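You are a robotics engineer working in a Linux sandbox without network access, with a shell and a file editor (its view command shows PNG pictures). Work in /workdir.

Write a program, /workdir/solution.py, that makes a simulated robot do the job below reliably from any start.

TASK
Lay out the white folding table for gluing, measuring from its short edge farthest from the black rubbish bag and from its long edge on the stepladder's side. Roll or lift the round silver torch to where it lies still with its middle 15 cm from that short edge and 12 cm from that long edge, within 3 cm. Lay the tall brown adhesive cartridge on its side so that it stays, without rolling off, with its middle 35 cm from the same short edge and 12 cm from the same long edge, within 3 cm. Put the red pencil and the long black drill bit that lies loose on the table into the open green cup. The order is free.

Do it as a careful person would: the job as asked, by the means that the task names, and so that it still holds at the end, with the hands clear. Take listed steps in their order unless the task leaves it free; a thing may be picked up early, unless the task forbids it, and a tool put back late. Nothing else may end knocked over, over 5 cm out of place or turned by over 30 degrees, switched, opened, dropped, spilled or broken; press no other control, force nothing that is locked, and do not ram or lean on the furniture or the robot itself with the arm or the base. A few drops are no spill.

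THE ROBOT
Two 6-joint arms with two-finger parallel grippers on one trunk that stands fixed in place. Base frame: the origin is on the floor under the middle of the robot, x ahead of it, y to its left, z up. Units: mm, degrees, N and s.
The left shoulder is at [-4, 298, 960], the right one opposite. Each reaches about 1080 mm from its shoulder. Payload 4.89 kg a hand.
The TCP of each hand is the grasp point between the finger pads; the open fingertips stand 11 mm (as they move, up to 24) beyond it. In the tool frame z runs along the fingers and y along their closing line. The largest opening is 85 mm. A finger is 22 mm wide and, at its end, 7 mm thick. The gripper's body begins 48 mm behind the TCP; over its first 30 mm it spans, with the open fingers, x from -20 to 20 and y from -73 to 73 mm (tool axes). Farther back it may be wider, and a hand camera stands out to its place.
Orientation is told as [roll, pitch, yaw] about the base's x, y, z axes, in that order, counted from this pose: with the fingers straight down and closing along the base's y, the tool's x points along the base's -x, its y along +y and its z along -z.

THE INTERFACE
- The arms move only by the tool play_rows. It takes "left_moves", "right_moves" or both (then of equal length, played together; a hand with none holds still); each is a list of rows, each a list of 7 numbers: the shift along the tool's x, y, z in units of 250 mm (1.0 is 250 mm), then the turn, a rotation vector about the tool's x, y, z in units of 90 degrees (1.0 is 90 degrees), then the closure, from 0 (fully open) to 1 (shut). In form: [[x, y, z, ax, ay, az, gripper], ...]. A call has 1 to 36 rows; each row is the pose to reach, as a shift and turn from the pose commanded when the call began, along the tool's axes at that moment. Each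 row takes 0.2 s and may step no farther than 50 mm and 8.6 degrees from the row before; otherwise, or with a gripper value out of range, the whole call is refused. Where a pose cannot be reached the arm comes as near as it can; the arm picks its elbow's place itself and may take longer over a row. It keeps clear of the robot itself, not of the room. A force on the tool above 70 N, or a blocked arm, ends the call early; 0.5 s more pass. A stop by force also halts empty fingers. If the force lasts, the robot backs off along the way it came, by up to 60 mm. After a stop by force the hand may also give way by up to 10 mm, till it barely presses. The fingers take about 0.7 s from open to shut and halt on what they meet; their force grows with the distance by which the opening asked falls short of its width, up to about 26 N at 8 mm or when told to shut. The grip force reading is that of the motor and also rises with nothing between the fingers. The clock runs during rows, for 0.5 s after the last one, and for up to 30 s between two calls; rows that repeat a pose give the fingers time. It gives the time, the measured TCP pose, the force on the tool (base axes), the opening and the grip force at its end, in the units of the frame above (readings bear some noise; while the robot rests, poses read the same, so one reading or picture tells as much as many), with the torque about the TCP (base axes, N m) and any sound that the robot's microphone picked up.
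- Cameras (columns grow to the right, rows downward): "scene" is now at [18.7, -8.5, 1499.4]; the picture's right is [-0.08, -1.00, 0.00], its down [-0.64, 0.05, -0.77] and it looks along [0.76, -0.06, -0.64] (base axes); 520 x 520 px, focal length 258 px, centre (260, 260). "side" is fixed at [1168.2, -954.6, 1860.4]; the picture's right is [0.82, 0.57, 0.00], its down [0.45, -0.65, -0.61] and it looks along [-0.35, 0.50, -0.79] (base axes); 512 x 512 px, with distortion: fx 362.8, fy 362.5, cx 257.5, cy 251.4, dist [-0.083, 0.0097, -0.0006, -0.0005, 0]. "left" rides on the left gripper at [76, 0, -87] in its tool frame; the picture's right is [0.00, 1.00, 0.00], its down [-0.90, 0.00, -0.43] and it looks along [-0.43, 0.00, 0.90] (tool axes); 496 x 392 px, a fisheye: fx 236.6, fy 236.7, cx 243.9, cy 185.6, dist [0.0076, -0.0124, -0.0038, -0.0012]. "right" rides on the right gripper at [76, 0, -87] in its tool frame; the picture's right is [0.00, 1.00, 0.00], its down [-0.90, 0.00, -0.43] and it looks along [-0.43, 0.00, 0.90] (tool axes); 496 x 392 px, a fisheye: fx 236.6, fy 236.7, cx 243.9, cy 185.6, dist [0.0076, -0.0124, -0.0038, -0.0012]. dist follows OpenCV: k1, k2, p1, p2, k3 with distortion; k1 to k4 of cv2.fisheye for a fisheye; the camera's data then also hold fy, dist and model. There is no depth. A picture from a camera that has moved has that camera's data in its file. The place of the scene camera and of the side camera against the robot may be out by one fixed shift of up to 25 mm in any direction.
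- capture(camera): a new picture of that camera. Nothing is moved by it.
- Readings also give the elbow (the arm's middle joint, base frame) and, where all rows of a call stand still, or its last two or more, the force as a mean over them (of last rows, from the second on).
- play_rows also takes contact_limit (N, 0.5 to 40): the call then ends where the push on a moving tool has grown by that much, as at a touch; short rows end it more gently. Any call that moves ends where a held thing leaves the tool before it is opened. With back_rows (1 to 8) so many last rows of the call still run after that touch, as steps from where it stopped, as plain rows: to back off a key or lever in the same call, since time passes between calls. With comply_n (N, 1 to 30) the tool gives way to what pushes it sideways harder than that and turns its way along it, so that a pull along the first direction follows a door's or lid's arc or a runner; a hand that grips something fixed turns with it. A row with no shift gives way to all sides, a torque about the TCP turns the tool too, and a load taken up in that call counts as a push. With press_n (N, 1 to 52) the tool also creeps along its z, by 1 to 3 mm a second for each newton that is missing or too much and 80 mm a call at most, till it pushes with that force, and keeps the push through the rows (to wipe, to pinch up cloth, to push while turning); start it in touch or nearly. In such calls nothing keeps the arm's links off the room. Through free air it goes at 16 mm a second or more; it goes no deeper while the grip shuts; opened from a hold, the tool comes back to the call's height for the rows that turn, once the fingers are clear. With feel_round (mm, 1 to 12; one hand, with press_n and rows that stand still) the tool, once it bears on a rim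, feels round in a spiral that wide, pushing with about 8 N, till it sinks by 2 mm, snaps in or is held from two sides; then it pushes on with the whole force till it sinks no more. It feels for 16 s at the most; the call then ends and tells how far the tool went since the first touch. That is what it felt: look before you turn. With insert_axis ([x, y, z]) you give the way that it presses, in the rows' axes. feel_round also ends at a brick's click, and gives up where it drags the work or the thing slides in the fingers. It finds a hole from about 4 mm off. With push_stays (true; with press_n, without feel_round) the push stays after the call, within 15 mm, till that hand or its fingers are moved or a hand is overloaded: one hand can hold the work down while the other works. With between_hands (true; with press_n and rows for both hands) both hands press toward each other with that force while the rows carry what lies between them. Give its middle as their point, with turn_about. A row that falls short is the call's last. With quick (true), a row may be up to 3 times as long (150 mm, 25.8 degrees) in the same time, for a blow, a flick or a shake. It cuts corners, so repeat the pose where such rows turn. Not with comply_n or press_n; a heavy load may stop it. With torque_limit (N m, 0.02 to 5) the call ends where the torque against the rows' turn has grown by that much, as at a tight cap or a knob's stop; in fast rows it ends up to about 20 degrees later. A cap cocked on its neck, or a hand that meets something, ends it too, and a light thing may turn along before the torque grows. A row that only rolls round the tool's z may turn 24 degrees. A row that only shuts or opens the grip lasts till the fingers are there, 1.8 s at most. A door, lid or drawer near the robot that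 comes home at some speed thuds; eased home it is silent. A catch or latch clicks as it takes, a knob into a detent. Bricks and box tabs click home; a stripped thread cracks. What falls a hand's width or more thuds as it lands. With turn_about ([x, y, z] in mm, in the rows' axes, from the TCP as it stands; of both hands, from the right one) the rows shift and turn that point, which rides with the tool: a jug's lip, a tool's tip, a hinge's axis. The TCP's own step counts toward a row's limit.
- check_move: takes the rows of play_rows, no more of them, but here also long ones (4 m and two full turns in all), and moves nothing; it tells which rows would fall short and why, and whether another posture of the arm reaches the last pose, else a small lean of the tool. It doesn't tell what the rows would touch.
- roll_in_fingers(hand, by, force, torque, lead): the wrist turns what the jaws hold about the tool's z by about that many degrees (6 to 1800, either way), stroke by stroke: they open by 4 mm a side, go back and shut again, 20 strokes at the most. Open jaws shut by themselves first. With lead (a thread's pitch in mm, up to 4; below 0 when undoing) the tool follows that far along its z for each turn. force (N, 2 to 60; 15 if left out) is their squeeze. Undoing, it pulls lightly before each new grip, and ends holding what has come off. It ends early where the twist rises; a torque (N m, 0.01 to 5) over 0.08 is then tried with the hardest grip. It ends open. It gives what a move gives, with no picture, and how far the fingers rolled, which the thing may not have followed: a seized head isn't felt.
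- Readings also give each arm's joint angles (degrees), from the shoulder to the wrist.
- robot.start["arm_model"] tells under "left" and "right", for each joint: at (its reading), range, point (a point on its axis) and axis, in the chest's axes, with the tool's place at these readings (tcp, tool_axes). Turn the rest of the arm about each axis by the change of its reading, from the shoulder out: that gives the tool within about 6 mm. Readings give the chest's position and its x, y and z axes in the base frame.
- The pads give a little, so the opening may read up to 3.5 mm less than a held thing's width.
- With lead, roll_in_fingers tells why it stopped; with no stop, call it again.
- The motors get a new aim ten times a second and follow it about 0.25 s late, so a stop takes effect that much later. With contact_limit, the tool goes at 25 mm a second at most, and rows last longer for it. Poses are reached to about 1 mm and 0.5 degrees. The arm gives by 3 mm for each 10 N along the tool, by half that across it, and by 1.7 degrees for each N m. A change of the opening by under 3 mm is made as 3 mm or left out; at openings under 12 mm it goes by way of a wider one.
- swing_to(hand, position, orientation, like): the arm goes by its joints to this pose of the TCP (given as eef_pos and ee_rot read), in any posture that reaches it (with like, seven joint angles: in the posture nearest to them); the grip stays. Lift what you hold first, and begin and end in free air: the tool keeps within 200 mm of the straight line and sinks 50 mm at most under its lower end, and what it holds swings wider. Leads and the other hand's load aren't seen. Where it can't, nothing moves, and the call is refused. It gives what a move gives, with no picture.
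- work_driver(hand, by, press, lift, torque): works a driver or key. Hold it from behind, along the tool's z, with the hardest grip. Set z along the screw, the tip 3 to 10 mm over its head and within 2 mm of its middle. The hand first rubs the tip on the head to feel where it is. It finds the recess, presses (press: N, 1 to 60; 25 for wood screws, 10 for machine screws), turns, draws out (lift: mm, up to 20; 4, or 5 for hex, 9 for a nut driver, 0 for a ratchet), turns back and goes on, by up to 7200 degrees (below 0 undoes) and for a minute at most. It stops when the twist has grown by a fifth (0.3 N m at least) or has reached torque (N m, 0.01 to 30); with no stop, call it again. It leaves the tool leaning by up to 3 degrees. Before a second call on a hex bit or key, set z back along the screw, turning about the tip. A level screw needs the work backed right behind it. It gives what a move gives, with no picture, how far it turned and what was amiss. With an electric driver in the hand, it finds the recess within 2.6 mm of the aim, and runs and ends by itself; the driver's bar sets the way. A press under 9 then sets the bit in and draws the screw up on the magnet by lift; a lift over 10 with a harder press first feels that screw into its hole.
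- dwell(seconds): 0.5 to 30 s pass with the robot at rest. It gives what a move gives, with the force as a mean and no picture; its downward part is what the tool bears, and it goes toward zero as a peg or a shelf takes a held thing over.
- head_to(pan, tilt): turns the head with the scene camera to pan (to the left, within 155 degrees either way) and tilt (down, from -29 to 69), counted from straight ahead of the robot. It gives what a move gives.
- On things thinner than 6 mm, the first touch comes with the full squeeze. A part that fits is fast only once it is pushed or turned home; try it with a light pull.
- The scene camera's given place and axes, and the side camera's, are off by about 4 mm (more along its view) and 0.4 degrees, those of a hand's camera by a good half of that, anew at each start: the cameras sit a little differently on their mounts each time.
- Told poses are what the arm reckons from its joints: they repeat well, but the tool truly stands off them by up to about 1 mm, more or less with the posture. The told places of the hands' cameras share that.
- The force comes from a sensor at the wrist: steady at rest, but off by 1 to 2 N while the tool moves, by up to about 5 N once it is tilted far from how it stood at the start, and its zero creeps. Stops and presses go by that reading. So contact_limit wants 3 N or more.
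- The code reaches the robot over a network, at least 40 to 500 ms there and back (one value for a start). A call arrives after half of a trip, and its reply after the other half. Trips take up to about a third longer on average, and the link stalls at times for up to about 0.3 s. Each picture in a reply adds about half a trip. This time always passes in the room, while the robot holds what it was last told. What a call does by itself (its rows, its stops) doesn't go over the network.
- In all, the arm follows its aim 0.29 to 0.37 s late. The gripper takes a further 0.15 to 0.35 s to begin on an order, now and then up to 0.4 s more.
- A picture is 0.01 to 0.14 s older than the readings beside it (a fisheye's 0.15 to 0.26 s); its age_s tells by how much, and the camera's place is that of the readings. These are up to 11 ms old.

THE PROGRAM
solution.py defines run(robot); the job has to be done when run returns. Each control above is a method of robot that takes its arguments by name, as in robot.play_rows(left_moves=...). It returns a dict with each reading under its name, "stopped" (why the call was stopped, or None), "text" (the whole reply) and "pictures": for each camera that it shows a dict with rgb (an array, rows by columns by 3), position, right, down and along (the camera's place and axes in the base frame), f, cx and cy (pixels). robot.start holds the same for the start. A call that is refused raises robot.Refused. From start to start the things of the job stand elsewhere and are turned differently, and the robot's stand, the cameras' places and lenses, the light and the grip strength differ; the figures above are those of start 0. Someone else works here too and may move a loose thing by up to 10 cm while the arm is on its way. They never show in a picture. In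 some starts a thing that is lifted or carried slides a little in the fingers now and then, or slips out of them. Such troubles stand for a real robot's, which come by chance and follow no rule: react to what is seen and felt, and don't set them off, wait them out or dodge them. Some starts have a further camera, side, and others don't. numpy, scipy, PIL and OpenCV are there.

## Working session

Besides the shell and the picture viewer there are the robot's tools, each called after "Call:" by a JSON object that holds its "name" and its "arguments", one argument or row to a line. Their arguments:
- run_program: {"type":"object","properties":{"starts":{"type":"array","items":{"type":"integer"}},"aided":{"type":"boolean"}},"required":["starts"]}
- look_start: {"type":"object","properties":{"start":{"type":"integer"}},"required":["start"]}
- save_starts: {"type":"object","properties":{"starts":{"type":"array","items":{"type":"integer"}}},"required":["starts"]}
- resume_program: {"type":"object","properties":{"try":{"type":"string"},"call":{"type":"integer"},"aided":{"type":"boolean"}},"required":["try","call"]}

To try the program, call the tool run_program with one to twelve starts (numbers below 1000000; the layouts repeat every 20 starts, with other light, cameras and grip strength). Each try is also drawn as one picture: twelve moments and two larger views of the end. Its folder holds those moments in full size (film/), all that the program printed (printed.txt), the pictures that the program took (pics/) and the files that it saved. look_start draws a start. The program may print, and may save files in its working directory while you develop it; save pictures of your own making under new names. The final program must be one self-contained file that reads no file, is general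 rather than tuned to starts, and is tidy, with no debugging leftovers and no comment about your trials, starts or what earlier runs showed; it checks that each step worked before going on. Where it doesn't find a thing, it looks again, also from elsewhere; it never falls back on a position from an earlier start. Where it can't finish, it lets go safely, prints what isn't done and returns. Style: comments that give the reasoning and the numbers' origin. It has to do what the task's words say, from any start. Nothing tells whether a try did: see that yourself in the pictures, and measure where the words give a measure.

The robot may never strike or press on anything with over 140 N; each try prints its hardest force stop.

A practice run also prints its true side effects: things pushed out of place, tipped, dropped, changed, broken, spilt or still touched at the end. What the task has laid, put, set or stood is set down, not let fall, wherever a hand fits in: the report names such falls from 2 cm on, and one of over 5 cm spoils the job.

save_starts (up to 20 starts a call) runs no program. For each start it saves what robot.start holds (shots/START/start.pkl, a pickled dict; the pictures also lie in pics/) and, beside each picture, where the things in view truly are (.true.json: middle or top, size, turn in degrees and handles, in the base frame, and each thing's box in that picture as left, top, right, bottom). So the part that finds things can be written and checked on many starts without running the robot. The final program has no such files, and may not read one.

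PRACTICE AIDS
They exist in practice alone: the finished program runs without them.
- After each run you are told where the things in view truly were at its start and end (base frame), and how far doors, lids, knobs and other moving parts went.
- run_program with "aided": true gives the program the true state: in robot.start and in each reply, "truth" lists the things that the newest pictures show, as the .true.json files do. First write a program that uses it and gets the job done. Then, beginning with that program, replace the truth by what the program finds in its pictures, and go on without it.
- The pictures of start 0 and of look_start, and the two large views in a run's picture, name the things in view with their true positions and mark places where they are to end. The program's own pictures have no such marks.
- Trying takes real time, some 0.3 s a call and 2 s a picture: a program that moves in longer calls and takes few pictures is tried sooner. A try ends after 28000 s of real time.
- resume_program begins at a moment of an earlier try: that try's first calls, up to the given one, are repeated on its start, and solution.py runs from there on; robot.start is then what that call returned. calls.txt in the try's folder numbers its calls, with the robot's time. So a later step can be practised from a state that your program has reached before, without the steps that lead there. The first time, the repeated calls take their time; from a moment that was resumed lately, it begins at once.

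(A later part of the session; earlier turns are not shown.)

```bash
cd /workdir; cat src/c_arm.py src/d_view.py src/d_find.py
```

```text
# ---------------------------------------------------------------------------------- the arms

def knuckle(opening):
    """(y, z) in the tool frame of the joint that carries a pad: it rides on a 57.5 mm link."""
    y = opening / 2 + 7.5
    return y, np.sqrt(57.5 ** 2 - (y - 13.2) ** 2) - 77.5


def fingertip(opening):
    """How far the fingertips stand beyond the TCP: 11 mm when open, 24 mm when shut."""
    return knuckle(opening)[1] + 44.5


def hand_balls(opening):
    """The hand in its tool frame, as measured from pictures of one hand taken by the other."""
    y, z = knuckle(opening)
    lever = (57 + opening * 0.07, -63 - opening * 0.28)   # outer joint of the linkage
    finger = np.concatenate(
        [chain((x, y - 3.5, z + 40), (x, y - 3.5, z + 13), 4, 4.5) for x in (-7, 0, 7)]
        + [chain((x, y + 2, z + 4), (x, y + 17, z - 6), 2, 8) for x in (-6, 6)]
        + [chain((x, y + 18, z - 15), (x, *lever), 4, 8) for x in (-6, 6)]
        + [chain((x, y, z), (x, 18, -70), 4, 7) for x in (-13, 13)]
        + [chain((0, 14, -76), (0, 32, -82), 2, 18)])
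    body = [chain((0, 0, -118), (0, 0, -268), 7, 40),     # gripper's body and wrist
            chain((-42, 0, -92), (-42, 0, -104), 2, 20),  # box on the back
            chain((45, 0, -117), (60, 0, -109), 2, 11),   # camera's strut
            chain((80, -9, -94), (80, 9, -94), 2, 19)]    # camera
    return np.concatenate([finger, finger * (1, -1, 1, 1)] + body)


def signed_angle(axis, a, b):
    """The turn about an axis that takes direction a to direction b."""
    across = np.sum(a * b, -1) - (a @ axis) * (b @ axis)
    return np.degrees(np.arctan2(np.cross(a, b) @ axis, across))


class Arm:
    """One arm: its kinematics from the start's arm model, and its moves."""

    def __init__(self, robot, side):
        self.robot, self.side = robot, side
        model = robot.start["arm_model"][side]
        chest = shift(robot.start["chest position"])
        chest[:3, :3] = np.transpose(robot.start["chest axes"])
        real = [i for i, (low, high) in enumerate(model["range"]) if high > low]
        self.zero, self.limits = np.array(model["at"])[real], np.array(model["range"])[real]
        self.points = apply(chest, np.array(model["point"])[real])
        self.axes = unit(np.array(model["axis"])[real] @ chest[:3, :3].T)
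        self.tool = shift(model["tcp"])
        self.tool[:3, :3] = Rotation.from_matrix(np.transpose(model["tool_axes"])).as_matrix()
        self.tool = chest @ self.tool
        # Where the last two joints' axes meet.
        self.wrist = self.points[5] + self.axes[5] * ((self.points[4] - self.points[5]) @ self.axes[5])
        # Forearm and wrist housings; each housing reaches on by a good half past its joint.
        elbow, first, second = self.points[2:5]
        self.links = {2: chain(elbow, first, 10, 52),
                      3: chain(first + 0.2 * (first - second), second, 5, 45),
                      4: chain(second + 0.25 * (second - self.wrist), self.wrist, 4, 43)}
        self.asked = 85.0   # the opening last asked for
        self.read(robot.start)

    def read(self, reply):
        self.pose = shift(reply[self.side + "_eef_pos"])
        self.pose[:3, :3] = Rotation.from_euler("xyz", reply[self.side + "_ee_rot"], degrees=True).as_matrix()
        self.pose = self.pose @ DOWN
        self.opening = reply[self.side + "_opening"]

    def joint(self, i, change):
        return shift(self.points[i]) @ turn(self.axes[i], change) @ shift(-self.points[i])

    def link_poses(self, angles):
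        return list(itertools.accumulate(
            (self.joint(i, angles[..., i] - self.zero[i]) for i in range(6)), np.matmul))

    def solve(self, poses):
        """Joint angles for tool poses (n, 4, 4) in the start's posture, and which are well in reach.

        Joints 2 to 4 are parallel, so the angles follow one by one; each is taken out of the
        remaining motion as soon as it is known.
        """
        axes, points = self.axes, self.points
        motion = poses @ np.linalg.inv(self.tool)
        changes = []

        def take(i, change):
            changes.append(change)
            return self.joint(i, -change) @ motion

        def flat(v, axis):
            return v - (v @ axis)[..., None] * axis

        def moved(point):
            return apply(motion, point[None])[:, 0]

        # The wrist always keeps the same distance from the plane in which the arm folds.
        out, out_0 = flat(moved(self.wrist) - points[0], axes[0]), flat(self.wrist - points[0], axes[0])
        sine = np.clip((out_0 @ axes[1]) / np.linalg.norm(out, axis=-1), -1, 1)[:, None]
        hand = np.sign(np.cross(axes[0], out_0) @ axes[1])
        normal = sine * unit(out) + hand * np.sqrt(1 - sine ** 2) * np.cross(axes[0], unit(out))
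        motion = take(0, signed_angle(axes[0], axes[1], normal))
        # The fifth axis is square to both that plane's normal and the tool, which fixes the forearm's end.
        fifth = unit(np.cross(axes[1], motion[:, :3, :3] @ axes[5]))
        fifth *= np.sign(np.cross(axes[1], axes[5]) @ axes[4])
        end = moved(self.wrist) - fifth * ((self.wrist - points[4]) @ axes[4])
        upper, fore = flat(points[2] - points[1], axes[1]), flat(points[4] - points[2], axes[1])
        span = flat(end - points[1], axes[1])
        cosine = (np.sum(span ** 2, -1) - upper @ upper - fore @ fore) / (2 * np.sqrt((upper @ upper) * (fore @ fore)))
        bend = np.degrees(np.arccos(np.clip(cosine, -1, 1))) - signed_angle(axes[2], upper, fore)
        swing = signed_angle(axes[1], upper + apply(turn(axes[2], bend), fore[None])[:, 0], span)
        motion = take(1, swing)
        motion = take(2, bend)
        fifth = np.einsum("nij,nj->ni", turn(axes[1], -swing - bend)[:, :3, :3], fifth)
        motion = take(3, signed_angle(axes[3], axes[4], fifth))
        motion = take(4, signed_angle(axes[4], axes[5], motion[:, :3, :3] @ axes[5]))
        take(5, signed_angle(axes[5], self.tool[:3, 0], motion[:, :3, :3] @ self.tool[:3, 0]))
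        middle = self.limits.mean(1)
        angles = middle + wrap(self.zero + np.stack(changes, -1) - middle)
        # Keep 4 degrees off the stops, and off the straight elbow and wrist, where joints would race.
        # From 144 degrees on, the fifth joint folds the hand against the forearm.
        good = np.all((angles > self.limits[:, 0] + 4) & (angles < self.limits[:, 1] - 4), -1)
        return angles, good & (angles[:, 2] > 14) & (angles[:, 4] > 22) & (angles[:, 4] < 140)

    def balls(self, poses, angles, opening):
        """Hand and arm at each pose: (n, balls, 4)."""
        links = self.link_poses(angles)
        return np.concatenate([carry_balls(poses, hand_balls(opening))]
                              + [carry_balls(links[i], balls) for i, balls in self.links.items()], -2)

    def play(self, poses, **options):
        """Runs through the poses, one row each. Returns whether it was stopped on the way."""
        poses = list(poses)
        while poses:
            rows = []
            for pose in poses[:36]:
                step = np.linalg.inv(self.pose) @ pose
                spin = Rotation.from_matrix(step[:3, :3]).as_rotvec(degrees=True)
                if rows and np.linalg.norm(spin) > 160:   # a rotation vector flips at 180 degrees
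                    break
                rows.append([*(step[:3, 3] / 250).tolist(), *(spin / 90).tolist(), 1 - self.asked / 85])
            poses = poses[len(rows):]
            reply = self.robot.play_rows(**{self.side + "_moves": rows}, **options)
            self.read(reply)
            if reply["stopped"]:
                return True
            if np.linalg.norm(self.pose[:3, 3] - pose[:3, 3]) > 60:
                return True
        return False

    def line(self, goal, step, **options):
        """Goes straight to a pose nearby, `step` mm a row. Returns whether it was stopped."""
        distance, angle = gap(self.pose, goal)
        shares = np.linspace(0, 1, int(max(distance / step, angle / 5)) + 2)[1:, None]
        spin = Rotation.from_matrix(self.pose[:3, :3].T @ goal[:3, :3]).as_rotvec()
        poses = shift(self.pose[:3, 3] + shares * (goal[:3, 3] - self.pose[:3, 3]))
        poses[:, :3, :3] = self.pose[:3, :3] @ Rotation.from_rotvec(shares * spin).as_matrix()
        return self.play(poses, **options)

    def grip(self, opening):
        self.asked = float(opening)
        self.play([self.pose] * 3)


# ---------------------------------------------------------------------------------- pictures

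CAMERA = np.array([76.0, 0.0, -87.0])   # a hand camera's place in its tool frame


def ramp(value, low, high):
    return np.clip((value - low) / (high - low), 0, 1)


def cues_of(rgb):
    """How much each pixel looks like each material, from 0 to 1. In `rgb` the table's white is 1.

    The limits lie between measured values. Red less green, over the brightest channel: 0.5 for
    the pencil, 0.2 for wood and card. Green less blue: 0.44 for the cartridge's brown bands, 0.25
    for wood and card, 0.6 for lime print. Green less either: 0.15 for the cup.
    """
    top = rgb.max(-1) + 0.02
    red, green, blue = np.moveaxis(rgb, -1, 0) / top
    grey = ramp(np.abs(red - green) + np.abs(green - blue), 0.22, 0.1)
    return {"red": ramp(red - green - np.abs(green - blue), 0.1, 0.4),
            "brown": ramp(green - blue, 0.26, 0.38) * ramp(red - green, 0.08, 0.16),
            "green": ramp(green - np.maximum(red, blue), 0.03, 0.1) * ramp(green - blue, 0.45, 0.35),
            "wood": ramp(np.minimum(red - green, green - blue), 0.02, 0.1) * ramp(top, 0.68, 0.8),
            "black": ramp(top, 0.8, 0.4) * grey,
            "white": ramp(top, 0.6, 0.75) * grey,
            "gleam": 0.5 + (ramp(top, 0.65, 1.0) - 0.5) * ramp(top, 0.4, 0.55) * grey}


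class View:
    """One picture of a hand camera."""

    def __init__(self, picture, tool, opening):
        self.lens = picture
        self.eye = np.array(picture["position"])
        self.axes = np.array([picture["right"], picture["down"], picture["along"]])
        rgb = picture["rgb"].astype(np.float32)
        # Nothing is seen outside the lens's circle, below the edge of the palm or behind the fingers.
        seen = np.zeros(rgb.shape[:2], np.uint8)
        cv2.circle(seen, (round(picture["cx"]), round(picture["cy"])), round(picture["f"]), 1, -1)
        seen[round(picture["cy"] + picture["f"] / 2):] = 0
        balls = hand_balls(opening)
        balls = carry_balls(tool, balls[balls[:, 2] > -75])
        sizes = picture["f"] * (balls[:, 3] * 1.3 + 1) / np.linalg.norm(balls[:, :3] - self.eye, axis=1)
        for centre, size in zip(self.project(balls[:, :3]), sizes):
            cv2.circle(seen, tuple(np.round(centre).astype(int).tolist()), round(size), 0, -1)
        # The table is the whitest thing in view, which gives the light's strength and cast.
        palest = rgb.min(-1) * seen
        rgb = cv2.GaussianBlur(rgb, None, 0.6) / rgb[palest >= np.percentile(palest[seen > 0], 88)].mean(0)
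        self.rgb = np.where(seen[..., None], rgb, np.nan)
        self.cues = {name: 2 * cue - 1 for name, cue in cues_of(self.rgb).items()}

    def project(self, points):
        """Pixels (column, row) of points, by OpenCV's fisheye model."""
        lens, local = self.lens, ((points - self.eye) @ self.axes.T).astype(np.float32)
        off = np.hypot(local[..., 0], local[..., 1]) + 1e-6
        angle = np.minimum(np.arctan2(off, local[..., 2]), 1.3)
        scale = angle * np.polyval(np.float32([*lens["dist"][::-1], 1]), angle ** 2) / off
        return (local[..., :2] * scale[..., None] * np.float32((lens["f"], lens["fy"]))
                + np.float32((lens["cx"], lens["cy"])))

    def sample(self, image, points):
        """An image's values where points (m, n, 3) appear, NaN where they are out of sight."""
        return cv2.remap(image, self.project(points), None, cv2.INTER_LINEAR, borderValue=(np.nan,) * 4)


# ---------------------------------------------------------------------------------- finding things
# A thing is where its marks agree best with the pictures. Marks are groups of points on and round
# it, each with a cue that should show there (a positive weight) or should not (a negative one);
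# of some groups only the best `share` counts. The weights are balanced so that bare table gives 0.

Marks = namedtuple("Marks", "cue weight points share", defaults=(1.0,))
OVERHEAD = 1e4 * (Z + X / 9)   # an eye far above, but not on the axis of a standing rod


def both(values):
    return np.r_[values, np.negative(values)]


def on_rod(poses, eye, along, across, radius=0.0):
    """Points along rods and across them as the eye sees them, on the near face if a radius is given."""
    along, across = (a[:, None] for a in grid(along, across))
    centre, axis = poses[:, None, :3, 3], poses[:, None, :3, 0]
    side = unit(np.cross(axis, eye - centre))
    rise = np.sqrt(np.maximum(radius ** 2 - across ** 2, 0))
    return centre + along * axis + across * side + rise * np.cross(side, axis)


def pencil_marks(poses, eye):
    rod, body, end = partial(on_rod, poses, eye), np.linspace(-66, 66, 14), np.array([1.5, 3, 5, 8])
    return [Marks("red", 3, rod(body, both((2, 4.5)))), Marks("red", -3, rod(body, both((9.5, 12)))),
            Marks("red", 1, rod(both(72.5 - end), (-3, 3))), Marks("red", -1, rod(both(72.5 + end), (-3, 3))),
            Marks("wood", 0.3, rod(75 + end, (-1, 1))), Marks("wood", -0.3, rod(-75 - end, (-1, 1)))]


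def bit_marks(poses, eye):
    """The ends weigh much, for they tell it from the table's seam and from other dark lines."""
    rod, body, end = partial(on_rod, poses, eye), np.linspace(-55, 55, 14), np.array([1.5, 3, 5, 8])
    return [Marks("black", 3, rod(body, (-2.5, 0, 2.5))), Marks("black", -3, rod(body, both((6, 8.5)))),
            Marks("black", 1.5, rod(both(60 - end), (-1, 1))), Marks("black", -1.5, rod(both(60 + end), (-2, 2)))]


def cartridge_marks(poses, eye):
    """A wide brown band toward the nozzle, a narrow one at the base, and white between them."""
    rod, wide, across = partial(on_rod, poses, eye, radius=24), (7, 10, 16, 47, 53, 56), both((6, 14, 19, 21.5))
    return [Marks("brown", 3, rod(wide, across)), Marks("brown", -2, rod(wide, both((25.5, 28, 32)))),
            Marks("brown", 1.5, rod((-128, -125, -122), across)),
            Marks("brown", -0.5, rod((-128, -122), both((26, 30)))),
            Marks("brown", -1, rod((-136, -114, -2, 1.5, 62, 65), across)),
            Marks("white", 1, rod(np.linspace(-105, -10, 6), (-12, 0, 12)))]


def torch_marks(poses, eye):
    """It gleams along the middle, more widely at the neck, between shaded flanks.

    Its black switch is near the top, more to one side or the other as the torch is rolled.
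    """
    rod, barrel, head = partial(on_rod, poses, eye), np.linspace(-79, -4, 12), (52, 62, 72, 82)
    return [Marks("gleam", 2, rod(barrel, (-2, 2), 14.5)), Marks("gleam", -2, rod(barrel, both((10, 13, 16)), 14.5)),
            Marks("gleam", 1.5, rod((26, 32, 38, 44), both((2, 6)), 16)),
            Marks("gleam", -1, rod(head, both((16, 20, 23)), 22)), Marks("gleam", -0.5, rod((-87, -90), (-6, 0, 6))),
            Marks("black", 1.5, rod((3, 7, 11, 15), np.linspace(-12, 12, 9), 15), share=0.3),
            Marks("black", -1.5, rod((-8, -3, 21, 26), both((3, 8)), 15))]


def cup_marks(poses, eye):
    """Its outline is the rim where a wall faces away from the eye, and the foot where one faces it."""
    (rim, outward), (foot, _) = Cup.outline(Cup.height, 7), Cup.outline(0, 7)
    rim, foot, outward = apply(poses, rim), apply(poses, foot), outward @ np.swapaxes(poses[:, :3, :3], 1, 2)
    lean = (Cup.rim - Cup.foot) / Cup.height
    edge = np.where(np.sum((outward - lean * Z) * (eye - rim), -1, keepdims=True) > 0, foot, rim)
    return [Marks("green", sign, np.concatenate([edge - outward * sign * by for by in (1.5, 3.5, 7)], 1))
            for sign in (1, -1)]


def table_marks(poses, eye, ends=(-1, 1)):
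    """White inside and not outside its front edge and the front halves of its ends, short of the round corners."""
    length, width, by = TABLE_LENGTH / 2, TABLE_WIDTH / 2, np.array([1.5, 4, 8, 14])

    def edges(sign):
        front = grid(sign * by - width, np.linspace(70 - length, length - 70, 24), (0,))
        sides = grid(np.linspace(70 - width, 50, 12), np.outer(ends, length - sign * by).ravel(), (0,))
        return apply(poses, np.r_[np.stack(front, -1), np.stack(sides, -1)])
    return [Marks("white", sign, edges(sign)) for sign in (1, -1)]


def agreement(marks, poses, views):
    """How well the marks at each pose agree with each view, and what part of them it shows: 2 x (views, poses)."""
    agreed, shown = np.zeros((2, len(views), len(poses)))
    for i, view in enumerate(views):
        groups = marks(poses, view.eye)
        total = sum(abs(group.weight) for group in groups)
        for cue, weight, points, share in groups:
            values = view.sample(view.cues[cue], points) * weight / total
            counted = round(share * values.shape[1])
            agreed[i] += np.sort(np.nan_to_num(values))[:, -counted:].mean(-1)
            shown[i] += np.isfinite(values).mean(-1) * abs(weight) / total
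    return agreed, shown


def refine(marks, pose, views):
    """Shifts and turns a pose on the table, in ever smaller steps, while the agreement grows."""
    views = [view for view, shown in zip(views, agreement(marks, pose[None], views)[1]) if shown > 0]
    dx, dy, turned = grid(*[(0, -1, 1)] * 3)
    reach = np.linalg.norm((marks(pose[None], OVERHEAD)[0].points - pose[:3, 3])[..., :2], axis=-1).max()
    for step in (4, 2, 1, 0.5):
        for _ in range(10):
            heading = upright(*pose[:3, 3], yaw_of(pose))
            moves = upright(dx * step, dy * step, 0, np.degrees(turned * step / reach))
            poses = heading @ moves @ np.linalg.inv(heading) @ pose
            best = np.argmax(agreement(marks, poses, views)[0].sum(0))
            pose = poses[best]
            if best == 0:
                break
    return pose


def floor_grid(corners, cell):
    """Points at the table's height, in a square grid that spans the given ones."""
    low, high = np.min(corners, 0), np.max(corners, 0)
    x, y = np.meshgrid(np.arange(low[0], high[0], cell), np.arange(low[1], high[1], cell), indexing="ij")
    return np.stack([x, y, np.full(x.shape, TOP)], -1)


def laid_flat(views, cue, points):
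    """A cue's mean over the views at a grid of points; 0 where none shows it."""
    values = np.array([view.sample(view.cues[cue], points) for view in views])
    return (np.nansum(values, 0) / np.maximum(np.isfinite(values).sum(0), 1)).astype(np.float32)


def candidates(marks, attitudes, height, ground, views, count):
    """The most promising poses anywhere over the grid `ground`.

    The cues are laid onto the plane at `height`, where the thing's parts of that height appear at
    their true place from every view. Then its marks are slid over them in each of the `attitudes`.
    """
    cell, maps = ground[1, 0, 0] - ground[0, 0, 0], {}
    scores = np.zeros((len(attitudes), *ground.shape[:2]), np.float32)
    for score, attitude in zip(scores, attitudes):
        for cue, weight, points, _ in marks(attitude[None], OVERHEAD):
            cells = np.round(points[0, np.abs(points[0, :, 2] - TOP - height) < 32, :2] / cell).astype(int)
            if len(cells):
                if cue not in maps:
                    maps[cue] = laid_flat(views, cue, ground + Z * height)
                half = np.abs(cells).max(0)
                kernel = np.zeros(2 * half + 1, np.float32)
                np.add.at(kernel, tuple((cells + half).T), weight / points.shape[1])
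                score += cv2.filter2D(maps[cue], -1, kernel, borderType=cv2.BORDER_CONSTANT)
    best = scores.max(0)
    peaks = np.argwhere(best == ndimage.maximum_filter(best, round(40 / cell)))
    peaks = peaks[np.argsort(-best[tuple(peaks.T)])[:count]]
    return [shift(ground[i, j] - Z * TOP) @ attitudes[np.argmax(scores[:, i, j])] for i, j in peaks]
```

```bash
cd /workdir; cat src/e_clutter.py src/e_plan.py
```

```text
# ---------------------------------------------------------------------------------- the clutter

def stereo_heights(table, first, second):
    """How high the surface is that the first view shows at each place, by matching it with the second.

    Both views are laid flat onto the table. There a point at height h lies baseline * h / (eye - h)
    apart in the two, along the table. Returns a function that looks the result up for points of one height.
    """
    cell, eye, other = 1.5, table.measure(first.eye), table.measure(second.eye)
    way, baseline = np.sign(other[1] - eye[1]), abs(other[1] - eye[1])
    shifts = 16 * int(baseline * 2.1 / cell / 16 + 1.5)   # up to two thirds of the eye's height
    start = np.array([-60, -480 - shifts * cell])
    across, along = np.meshgrid(np.arange(start[0], 840, cell), np.arange(start[1], 520, cell), indexing="ij")
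    flat = [view.sample(view.rgb, table.point(across, eye[1] + way * along)) for view in (first, second)]
    matcher = cv2.StereoSGBM_create(-8, shifts, 3, P1=120, P2=1000, disp12MaxDiff=1, preFilterCap=31, uniquenessRatio=8,
                                    speckleWindowSize=40, speckleRange=2, mode=cv2.STEREO_SGBM_MODE_SGBM_3WAY)
    apart = matcher.compute(*(np.clip(np.nan_to_num(image) * 230, 0, 255).astype(np.uint8) for image in flat)) / 16
    palest = flat[0].min(-1)
    heights = np.where((apart > -8) & np.isfinite(palest), eye[2] * apart / (baseline / cell + apart), np.nan)
    # Bare table has nothing to match, but is known by being plain and white.
    smooth = cv2.GaussianBlur(np.nan_to_num(palest), None, 1.2)
    detail = cv2.dilate(np.abs(smooth - cv2.GaussianBlur(smooth, None, 3)), np.ones((3, 3)))
    white = (palest > 0.62) & (flat[0].max(-1) - palest < 0.08)
    heights[white & (detail < 0.002 + 1.5 * np.median(detail[white]))] = 0
    heights = heights.astype(np.float32)

    def look_up(across, along, height):
        spread = eye[2] / (eye[2] - height)
        rows, columns = (across - eye[0]) * spread + eye[0] - start[0], (along - eye[1]) * spread * way - start[1]
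        return cv2.remap(heights, np.float32(columns / cell), np.float32(rows / cell), cv2.INTER_NEAREST, borderValue=np.nan)
    return look_up


def clutter_heights(scene, rows):
    """A height map of all on the table that is not part of the job, from rows of views along it.

    Each pair of neighbouring views votes on each point in space: it shows a surface there, or it
    sees past it. A place is as high as the highest point that the votes find to be a surface.
    """
    table = scene.table
    across, along = np.meshgrid(*(np.arange(-scene.BORDER, size + scene.BORDER + 1, scene.CELL)
                                  for size in (TABLE_WIDTH, TABLE_LENGTH)), indexing="ij")
    levels = np.r_[np.arange(12, 60, 4), np.arange(60, 272, 8)]   # below 12 mm, print can't be told from things
    surface, past = np.zeros((2, len(levels), *across.shape), np.uint8)
    for row in rows:
        for first, second in [*zip(row, row[1:]), *zip(row[2:], row)]:
            look_up = stereo_heights(table, first, second)
            for i, level in enumerate(levels):
                above = (look_up(across, along, level) - level) / (3 + level / 20)
                surface[i] += np.abs(above) <= 1
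                past[i] += above < -1
    points = table.point(across, along, levels[:, None, None])
    solid = (surface >= 3) & (surface > past / np.where(levels < 60, 3, 2)[:, None, None]) & (table.inset(points[0]) > 6)
    # Matching smears things out by up to 12 mm, and more near the camera; that goes with the job's own things.
    for thing in scene.things.values():
        if thing.pose is not None:
            solid[solid] = thing.bulk_distance(points[solid]) > ramp(points[solid][:, 2] - TOP, 150, 250) * 18 + 12
    heights = ndimage.median_filter((solid * levels[:, None, None]).max(0), 3)
    patches, _ = ndimage.label(heights)
    heights[np.bincount(patches.ravel())[patches] < 30] = 0   # specks of under 5 square cm are false matches
    # Clear plastic shows only at its rims and contents, so gaps are closed and low things taken as 28 mm high.
    heights = np.maximum(ndimage.grey_opening(heights, 3), 28 * ndimage.binary_closing(heights > 14, np.ones((9, 9))))
    # Thin wood is too low for the matching, but shows by its colour.
    wood = laid_flat([view for row in rows for view in row], "wood", table.point(across, along, 5)) > 0.2
    return np.maximum(heights, 10 * ndimage.binary_opening(wood, np.ones((4, 4))))


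# ---------------------------------------------------------------------------------- planning

class Table:
    """The table top, measured from one corner: `across` from the long edge, `along` from the short."""

    def __init__(self, corner, across, along):
        self.corner, self.axes = np.r_[corner[:2], TOP], np.array([across, along, Z])

    def point(self, across, along, height=0.0):
        return self.corner + np.stack(np.broadcast_arrays(across, along, height), -1) @ self.axes

    def measure(self, points):
        return (points - self.corner) @ self.axes.T

    def inset(self, points):
        """How far points lie inside the table's outline."""
        local = self.measure(points)[..., :2]
        return np.minimum(local, (TABLE_WIDTH, TABLE_LENGTH) - local).min(-1)


class Scene:
    """What stands on the table, for judging how near a hand or a held thing comes to it."""
    CELL, BORDER, LEVELS = 4.0, 60.0, 85   # the clutter map: cell, rim round the table, 340 mm high

    def __init__(self):
        self.table = None
        self.things = make_things()
        self.field = None

    def set_clutter(self, heights):
        """Turns a height map of all that is not part of the job into a field of distances."""
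        solid = (np.arange(self.LEVELS) + 0.5) * self.CELL < heights[..., None]
        self.field = (ndimage.distance_transform_edt(~solid) * self.CELL - self.CELL / 2).astype(np.float32)

    def clutter_distance(self, points):
        cells = (self.table.measure(points) + (self.BORDER, self.BORDER, -self.CELL / 2)) / self.CELL
        inside = np.clip(cells, 0, np.array(self.field.shape) - 1)
        near = ndimage.map_coordinates(self.field, np.moveaxis(inside, -1, 0), order=1)
        return np.hypot(near, np.linalg.norm((cells - inside) * self.CELL, axis=-1))

    def clearance(self, balls, without=()):
        """The least gap from each set of balls (..., n, 4) to the clutter and the other things."""
        centres = balls[..., :3]
        distance = self.clutter_distance(centres)
        for thing in self.things.values():
            if thing.pose is not None and thing not in without:
                distance = np.minimum(distance, thing.distance(centres))
        return (distance - balls[..., 3]).min(-1)


def crowding(clearance, least=2.0):
    """Cost of a gap: none from 25 mm on, 100 at a touch, and barred under `least`."""
    return np.where(clearance < least, np.inf, 100 * np.maximum(1 - clearance / 25, 0) ** 2)


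def underside(balls):
    return (balls[..., 2] - balls[..., 3]).min(-1) - TOP


def rate(scene, arm, tools, back, opening, without):
    """Cost of working at each tool pose and of the straight way in to it from `back` (a shift)."""
    stages = [shift(back * share) @ tools for share in (0, 0.25, 0.6, 1)]
    solved = [arm.solve(stage) for stage in stages]
    good = np.all([ok & (np.abs(angles - solved[0][0]).max(-1) < 60) for angles, ok in solved], 0)
    cost, clear = np.full(len(tools), np.inf), np.inf
    if good.any():
        for stage, (angles, _) in zip(stages, solved):
            balls = arm.balls(stage[good], angles[good], opening)
            clear = np.minimum(clear, scene.clearance(balls, without))
            # Only the fingers (the smallest balls) may come right down to the table.
            clear = np.minimum(clear, 2 * underside(balls[:, balls[0, :, 3] > 5]))
        cost[good] = crowding(clear)
    return cost, solved[0][0]


def find_route(scene, arm, start, goal, opening, cargo=None, without=(), lift=0.0):
    """A clear way between two tool poses, as rows, or None. `cargo`: held balls in the tool frame.

    The tool rises, passes one free point and comes down again. It turns as it would if the joints
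    went evenly from end to end, so that the wrist turns the way its stops allow. Of many such ways
    the cheapest wins: short and roomy and, with cargo, low and over the table in case it slips.
    """
    step, count = (35.0, 500) if cargo is None else (22.0, 900)
    ends = np.stack([start, goal])
    end_angles, _ = arm.solve(ends)

    def attitude(shares):
        return arm.link_poses(end_angles[0] + shares[:, None] * (end_angles[1] - end_angles[0]))[-1] @ arm.tool

    def body(poses, angles):
        balls = arm.balls(poses, angles, opening)
        return balls if cargo is None else np.concatenate([balls, carry_balls(poses, cargo)], -2)

    marks = Rotation.from_matrix(attitude(np.linspace(0, 1, 41))[:, :3, :3])
    turn_rows = 40 * np.degrees((marks[:-1].inv() * marks[1:]).magnitude().max()) / (7.5 if cargo is None else 5.5)
    end_balls = body(ends, end_angles)
    least = min(6.0, scene.clearance(end_balls, without).min() - 1.5)
    lowest = min(8.0, underside(end_balls).min() - 0.5)

    random = np.random.default_rng(0)
    size = np.linspace(0, 1, count)[:, None] ** 0.7   # from the straight line to wide detours
    first = start[:3, 3] + Z * (lift + 260 * size * random.random((count, 1)) ** 1.5)
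    last = goal[:3, 3] + Z * 260 * size * random.random((count, 1)) ** 1.5
    where = random.uniform(0.15, 0.85, (count, 1))
    middle = first + where * (last - first) + size * random.uniform((-260, -200, -20), (120, 200, 200), (count, 3))
    turned = np.clip(where + size * random.uniform(-1, 1, (count, 1)), 0, 1)[:, 0]
    corners = np.stack(np.broadcast_arrays(start[:3, 3], first, middle, last, goal[:3, 3]), 1)
    lengths = np.linalg.norm(np.diff(corners, axis=1), axis=-1)
    best, best_cost = None, np.inf
    for i in np.argsort(lengths.sum(1)):
        if lengths[i].sum() >= best_cost:
            break
        shares = np.array([0, 0, turned[i], 1, 1])
        rows = np.ceil(np.maximum(lengths[i] / step, np.diff(shares) * turn_rows)).astype(int)
        # Every corner is repeated, or the arm, which lags by 0.3 s, would cut it.
        at = np.concatenate([np.r_[np.linspace(k, k + 1, n + 1)[1:], k + 1] for k, n in enumerate(rows) if n] or [[4]])
        poses = attitude(np.interp(at, range(5), shares))
        poses[:, :3, 3] = np.stack([np.interp(at, range(5), c) for c in corners[i].T], -1)
        angles, good = arm.solve(poses)
        if not good[np.argmax(good):].all() or np.abs(np.diff(np.r_[end_angles[:1], angles], axis=0)).max() > 25:
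            continue
        balls = body(poses, angles)
        if underside(balls).min() < lowest:
            continue
        cost = lengths[i].sum()
        if cargo is not None:
            held = balls[:, -len(cargo):]
            off_table = np.maximum(50 - scene.table.inset(held[..., :3].mean(1)), 0)
            cost += step * np.sum(underside(held) / 100 + off_table / 10)
        if cost < best_cost:
            cost += step * np.sum(crowding(scene.clearance(balls, without) * 0.7, least * 0.7)) / 8
        if cost < best_cost:
            best, best_cost = poses, cost
    return best


class Way:
    """One kind of handling: each of the grips may go with each of the picks and each of the puts.

    Grips are tool poses in the thing's frame; picks and puts are poses of the thing (more than one
    pick where it is round); each comes with a cost. `drop` is the length of the last, straight way down.
    """

    def __init__(self, grips, picks, puts, drop):
        self.grips, self.picks, self.puts, self.drop = grips, picks, puts, drop


class Plan:
    """One hand's grip on a thing, where it takes it and where it sets it down."""

    def __init__(self, cost, arm, grip, pick, back, put, drop):
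        self.cost, self.arm, self.grip, self.put, self.drop = cost, arm, grip, put, drop
        self.tool, self.back = pick @ grip, back


def cost_of(plan):
    return np.inf if plan is None else plan.cost


def openings(thing):
    """Finger opening on the way in (10 mm spare a side for the camera's error), and for letting go."""
    return thing.thickness + 20, thing.thickness + 12


def cargo_of(thing, grip):
    return carry_balls(np.linalg.inv(grip), thing.balls)


def rate_puts(scene, arm, thing, grip, way, without):
    puts, put_costs = way.puts
    cost, angles = rate(scene, arm, puts @ grip, Z * max(way.drop, 70), openings(thing)[1], without)
    return cost + put_costs, angles


def plan_handling(scene, arms, thing, ways, without=(), riders=()):
    """The cheapest grip, pick and put that has a clear route, or None.

    Things in `without` are thought away; `riders` are in the way of the grip, but then travel along.
    """
    without = (thing, *without)
    plans = []
    for way, arm in itertools.product(ways, arms):
        (grips, grip_costs), (picks, pick_costs) = way.grips, way.picks
        if not len(way.puts[0]):
            continue
        tools = (picks[None] @ grips[:, None]).reshape(-1, 4, 4)
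        # A standing rod is met along the fingers; all else from above.
        back = -100 * tools[:, :3, 2] if picks[0][2, 0] > 0.9 else np.tile(90 * Z, (len(tools), 1))
        costs, angles = rate(scene, arm, tools, back, openings(thing)[0], without)
        costs = costs.reshape(len(grips), -1) + grip_costs[:, None] + pick_costs
        for g in np.argsort(costs.min(1))[:14]:
            p = np.argmin(costs[g])
            if np.isfinite(costs[g, p]):
                put_costs, put_angles = rate_puts(scene, arm, thing, grips[g], way, (*without, *riders))
                total = costs[g, p] + put_costs + np.abs(put_angles - angles[g * len(picks) + p]).max(-1) / 15
                k = np.argmin(total)
                plans.append(Plan(total[k], arm, grips[g], picks[p], back[g * len(picks) + p], way.puts[0][k], way.drop))
    for plan in sorted((p for p in plans if np.isfinite(p.cost)), key=lambda p: p.cost)[:6]:
        if find_route(scene, plan.arm, plan.tool, shift(Z * plan.drop) @ plan.put @ plan.grip, thing.thickness,
                      cargo_of(thing, plan.grip), (*without, *riders), lift=min(plan.drop, 20)) is not None:
            return plan
    return None


def rod_grips(rod, places, tilts, cost):
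    """Grips across a rod. A positive tilt leans the fingers toward its +x end."""
    place, tilt, flip = grid(places, tilts, (0, 180))
    tools = turn(Y, -tilt) @ turn(Z, flip) @ DOWN
    tip, angle = fingertip(rod.thickness), np.radians(tilt)
    if rod.rest < 10:
        # Flat on the table: the pads' lowest corner goes to 1 mm above it.
        corner = tools[:, :3, 2] * tip - np.sign(tilt)[:, None] * 11 * turn(Y, -tilt)[:, :3, 0]
        tools[:, :3, 3] = place[:, None] * X + (1 - rod.rest) * Z - corner
    else:
        # Round: its axis lies 13 mm up the pads, or less where the tips would come within 4 mm of the table.
        depth = np.minimum(13, (rod.rest - 4 - 11 * np.abs(np.sin(angle))) / np.cos(angle))
        tools[:, :3, 3] = place[:, None] * X - tools[:, :3, 2] * (tip - depth)[:, None]
    return tools, cost(place, tilt)


def rolled(pose, rolls, cost_per_degree):
    return pose @ turn(X, rolls), cost_per_degree * np.abs(np.array(rolls, float))


def usable(scene, thing, poses, costs, without=(), least=2.0):
    """The poses at which the thing itself has room, with the cost of crowding added."""
    costs = costs + crowding(scene.clearance(carry_balls(poses, thing.balls), (thing, *without)), least)
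    return poses[np.isfinite(costs)], costs[np.isfinite(costs)]


def cheapest(poses, costs, count):
    order = np.argsort(costs)[:min(count, np.isfinite(costs).sum())]
    return poses[order], costs[order]


def goal_poses(scene, rod):
    """Lying poses with the middle near the rod's goal, in every direction, and what the miss costs."""
    across, along, yaw = grid(*[np.arange(-16, 17, 4)] * 2, np.arange(0, 360, 5))
    miss = np.hypot(across, along)
    centres = scene.table.point(GOALS[rod.name][0] + across, GOALS[rod.name][1] + along, rod.rest)
    near = miss <= GOAL_AIM
    return (shift(centres) @ turn(Z, yaw))[near], 25 * (miss[near] / GOAL_AIM) ** 2


def torch_ways(scene):
    torch = scene.things["torch"]
    poses, costs = goal_poses(scene, torch)
    # Square to the long edge it leaves most room for the cartridge, and would not roll toward that edge.
    costs = costs + 30 * np.abs(poses[:, :3, 0] @ scene.table.axes[1])
    # The switch begins at the middle and runs toward the head, so the fingers keep to the tail's side.
    grips = rod_grips(torch, (-18, -35), (-20, 0, 20), lambda place, tilt: -(place + 18) / 2 + np.abs(tilt) / 4)
    return [Way(grips, rolled(torch.pose, (0,), 0), cheapest(*usable(scene, torch, poses, costs), 80), 20)]


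def cup_poses(scene, centre, reach, turns, step):
    """Places for the cup round a pose: how far off and how turned each is, and the cost of its footing.

    Its foot is 90 mm wide, so it stands safely even with 12 mm of it over the table's edge.
    """
    dx, dy, yaw = grid(*[np.arange(-(reach // step), reach // step + 1) * step] * 2, turns)
    poses = upright(centre[0, 3] + dx, centre[1, 3] + dy, TOP, yaw_of(centre) + yaw)
    foot = scene.things["cup"].outline(0, 2)[0]
    over = min(6.0, scene.table.inset(apply(centre, foot)).min()) - scene.table.inset(apply(poses, foot)).min(-1)
    good = (np.hypot(dx, dy) <= reach) & (over < 12)
    return poses[good], np.hypot(dx, dy)[good], np.abs(yaw)[good], 2 * np.maximum(over[good], 0)


def cup_end_poses(scene, home, without):
    """Where the cup may stand at the end, with the cost of leaving it there."""
    poses, distance, angle, footing = cup_poses(scene, home, CUP_SHIFT, np.linspace(-CUP_TURN, CUP_TURN, 5), 4.0)
    costs = 25 * (distance / CUP_SHIFT) ** 2 + 12 * (angle / CUP_TURN) ** 2 + footing
    clear = scene.clearance(carry_balls(poses, scene.things["cup"].balls), without)
    good = clear >= min(3.0, clear[np.argmin(costs)])
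    return poses[good], costs[good] + crowding(2 * clear[good], -np.inf) / 4


def cartridge_ways(scene, puts):
    """Its weight centres about 30 mm from the middle toward the base: the nearer the grip, the less it twists."""
    cartridge = scene.things["cartridge"]
    poses, costs = cheapest(*puts, 60)
    rolls, roll_costs = rolled(poses[:, None], (-15, 0, 15), 0.4)
    puts = rolls.reshape(-1, 4, 4), (costs[:, None] + roll_costs).ravel()
    if cartridge.standing:
        grips = rod_grips(cartridge, (-35, -15, 5, 20), (-35, -25, -10),
                          lambda place, tilt: ((place + 30) / 10) ** 2)
        picks = rolled(cartridge.pose, np.arange(0, 360, 10), 0)
    else:
        grips = rod_grips(cartridge, (-70, -50, -30, -10, 10), (-25, 0, 25),
                          lambda place, tilt: ((place + 30) / 10) ** 2 + np.abs(tilt) / 5)
        picks = rolled(cartridge.pose, (-15, 0, 15), 0.4)
    return [Way(grips, picks, puts, 40)]


def cup_ways(scene, puts):
    """The cup is wider than the hand, so one wall is pinched, at its middle and 20 mm deep."""
    cup = scene.things["cup"]
    wall, tilt, flip = grid((0, 90, 180, 270), (-25, 0, 25), (0, 180))
    slope = np.degrees(np.arctan2(cup.rim - cup.foot, cup.height))
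    rim = shift((0, cup.rim - cup.thickness / 2, cup.height)) @ turn(X, -slope)
    grips = turn(Z, wall) @ rim @ turn(Y, tilt) @ turn(Z, flip) @ DOWN @ shift(Z * (20 - fingertip(0)))
    return [Way((grips, np.abs(tilt) / 4), (cup.pose[None], np.zeros(1)), cheapest(*puts, 40), 6)]


def stick_ways(scene, stick):
    """A stick is taken near one end with the fingers aslant, so that it can be stood in the cup.

    There it leans away from the hand, with its lower end 3 mm above the floor.
    """
    cup = scene.things["cup"]
    ways = []
    for down in (1, -1):   # which end goes down
        top, bottom = (stick.parts[0][0], stick.ends[1]) if down > 0 else (stick.parts[0][1], stick.ends[0])
        # The fingers need 85 mm of it below them to stay about level with the rim.
        places = top + down * np.arange(16, abs(top - bottom) - 85, 14)
        grips = rod_grips(stick, places, down * np.array((0, 15, 30, 42, 52)),
                          lambda place, tilt: np.abs(np.abs(tilt) - 42) / 5 + np.abs(place - places[0]) / 8)
        heading, lean, aside, roll = grid(np.arange(0, 360, 15), (16, 26), (-18, 0, 18), (0,))
        foot = np.stack([abs(top - bottom) / 2 * np.sin(np.radians(lean)), aside, np.full(len(lean), cup.floor + 6)], -1)
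        poses = (cup.pose @ turn(Z, heading) @ shift(foot) @ turn(Y, 90 - lean) @ turn(X, roll)
                 @ turn(Z, 90 - 90 * down) @ shift(-bottom * X))
        clear = np.min([scene.clearance(carry_balls(shift(Z * up) @ poses, stick.balls), (stick,))
                        for up in range(0, 120, 12)], 0)
        costs = crowding(clear, 4.0) + (26 - lean) / 2
        good = np.isfinite(costs)
        ways.append(Way(grips, rolled(stick.pose, (0,), 0), (poses[good], costs[good]), cup.height + 12))
    return ways
```

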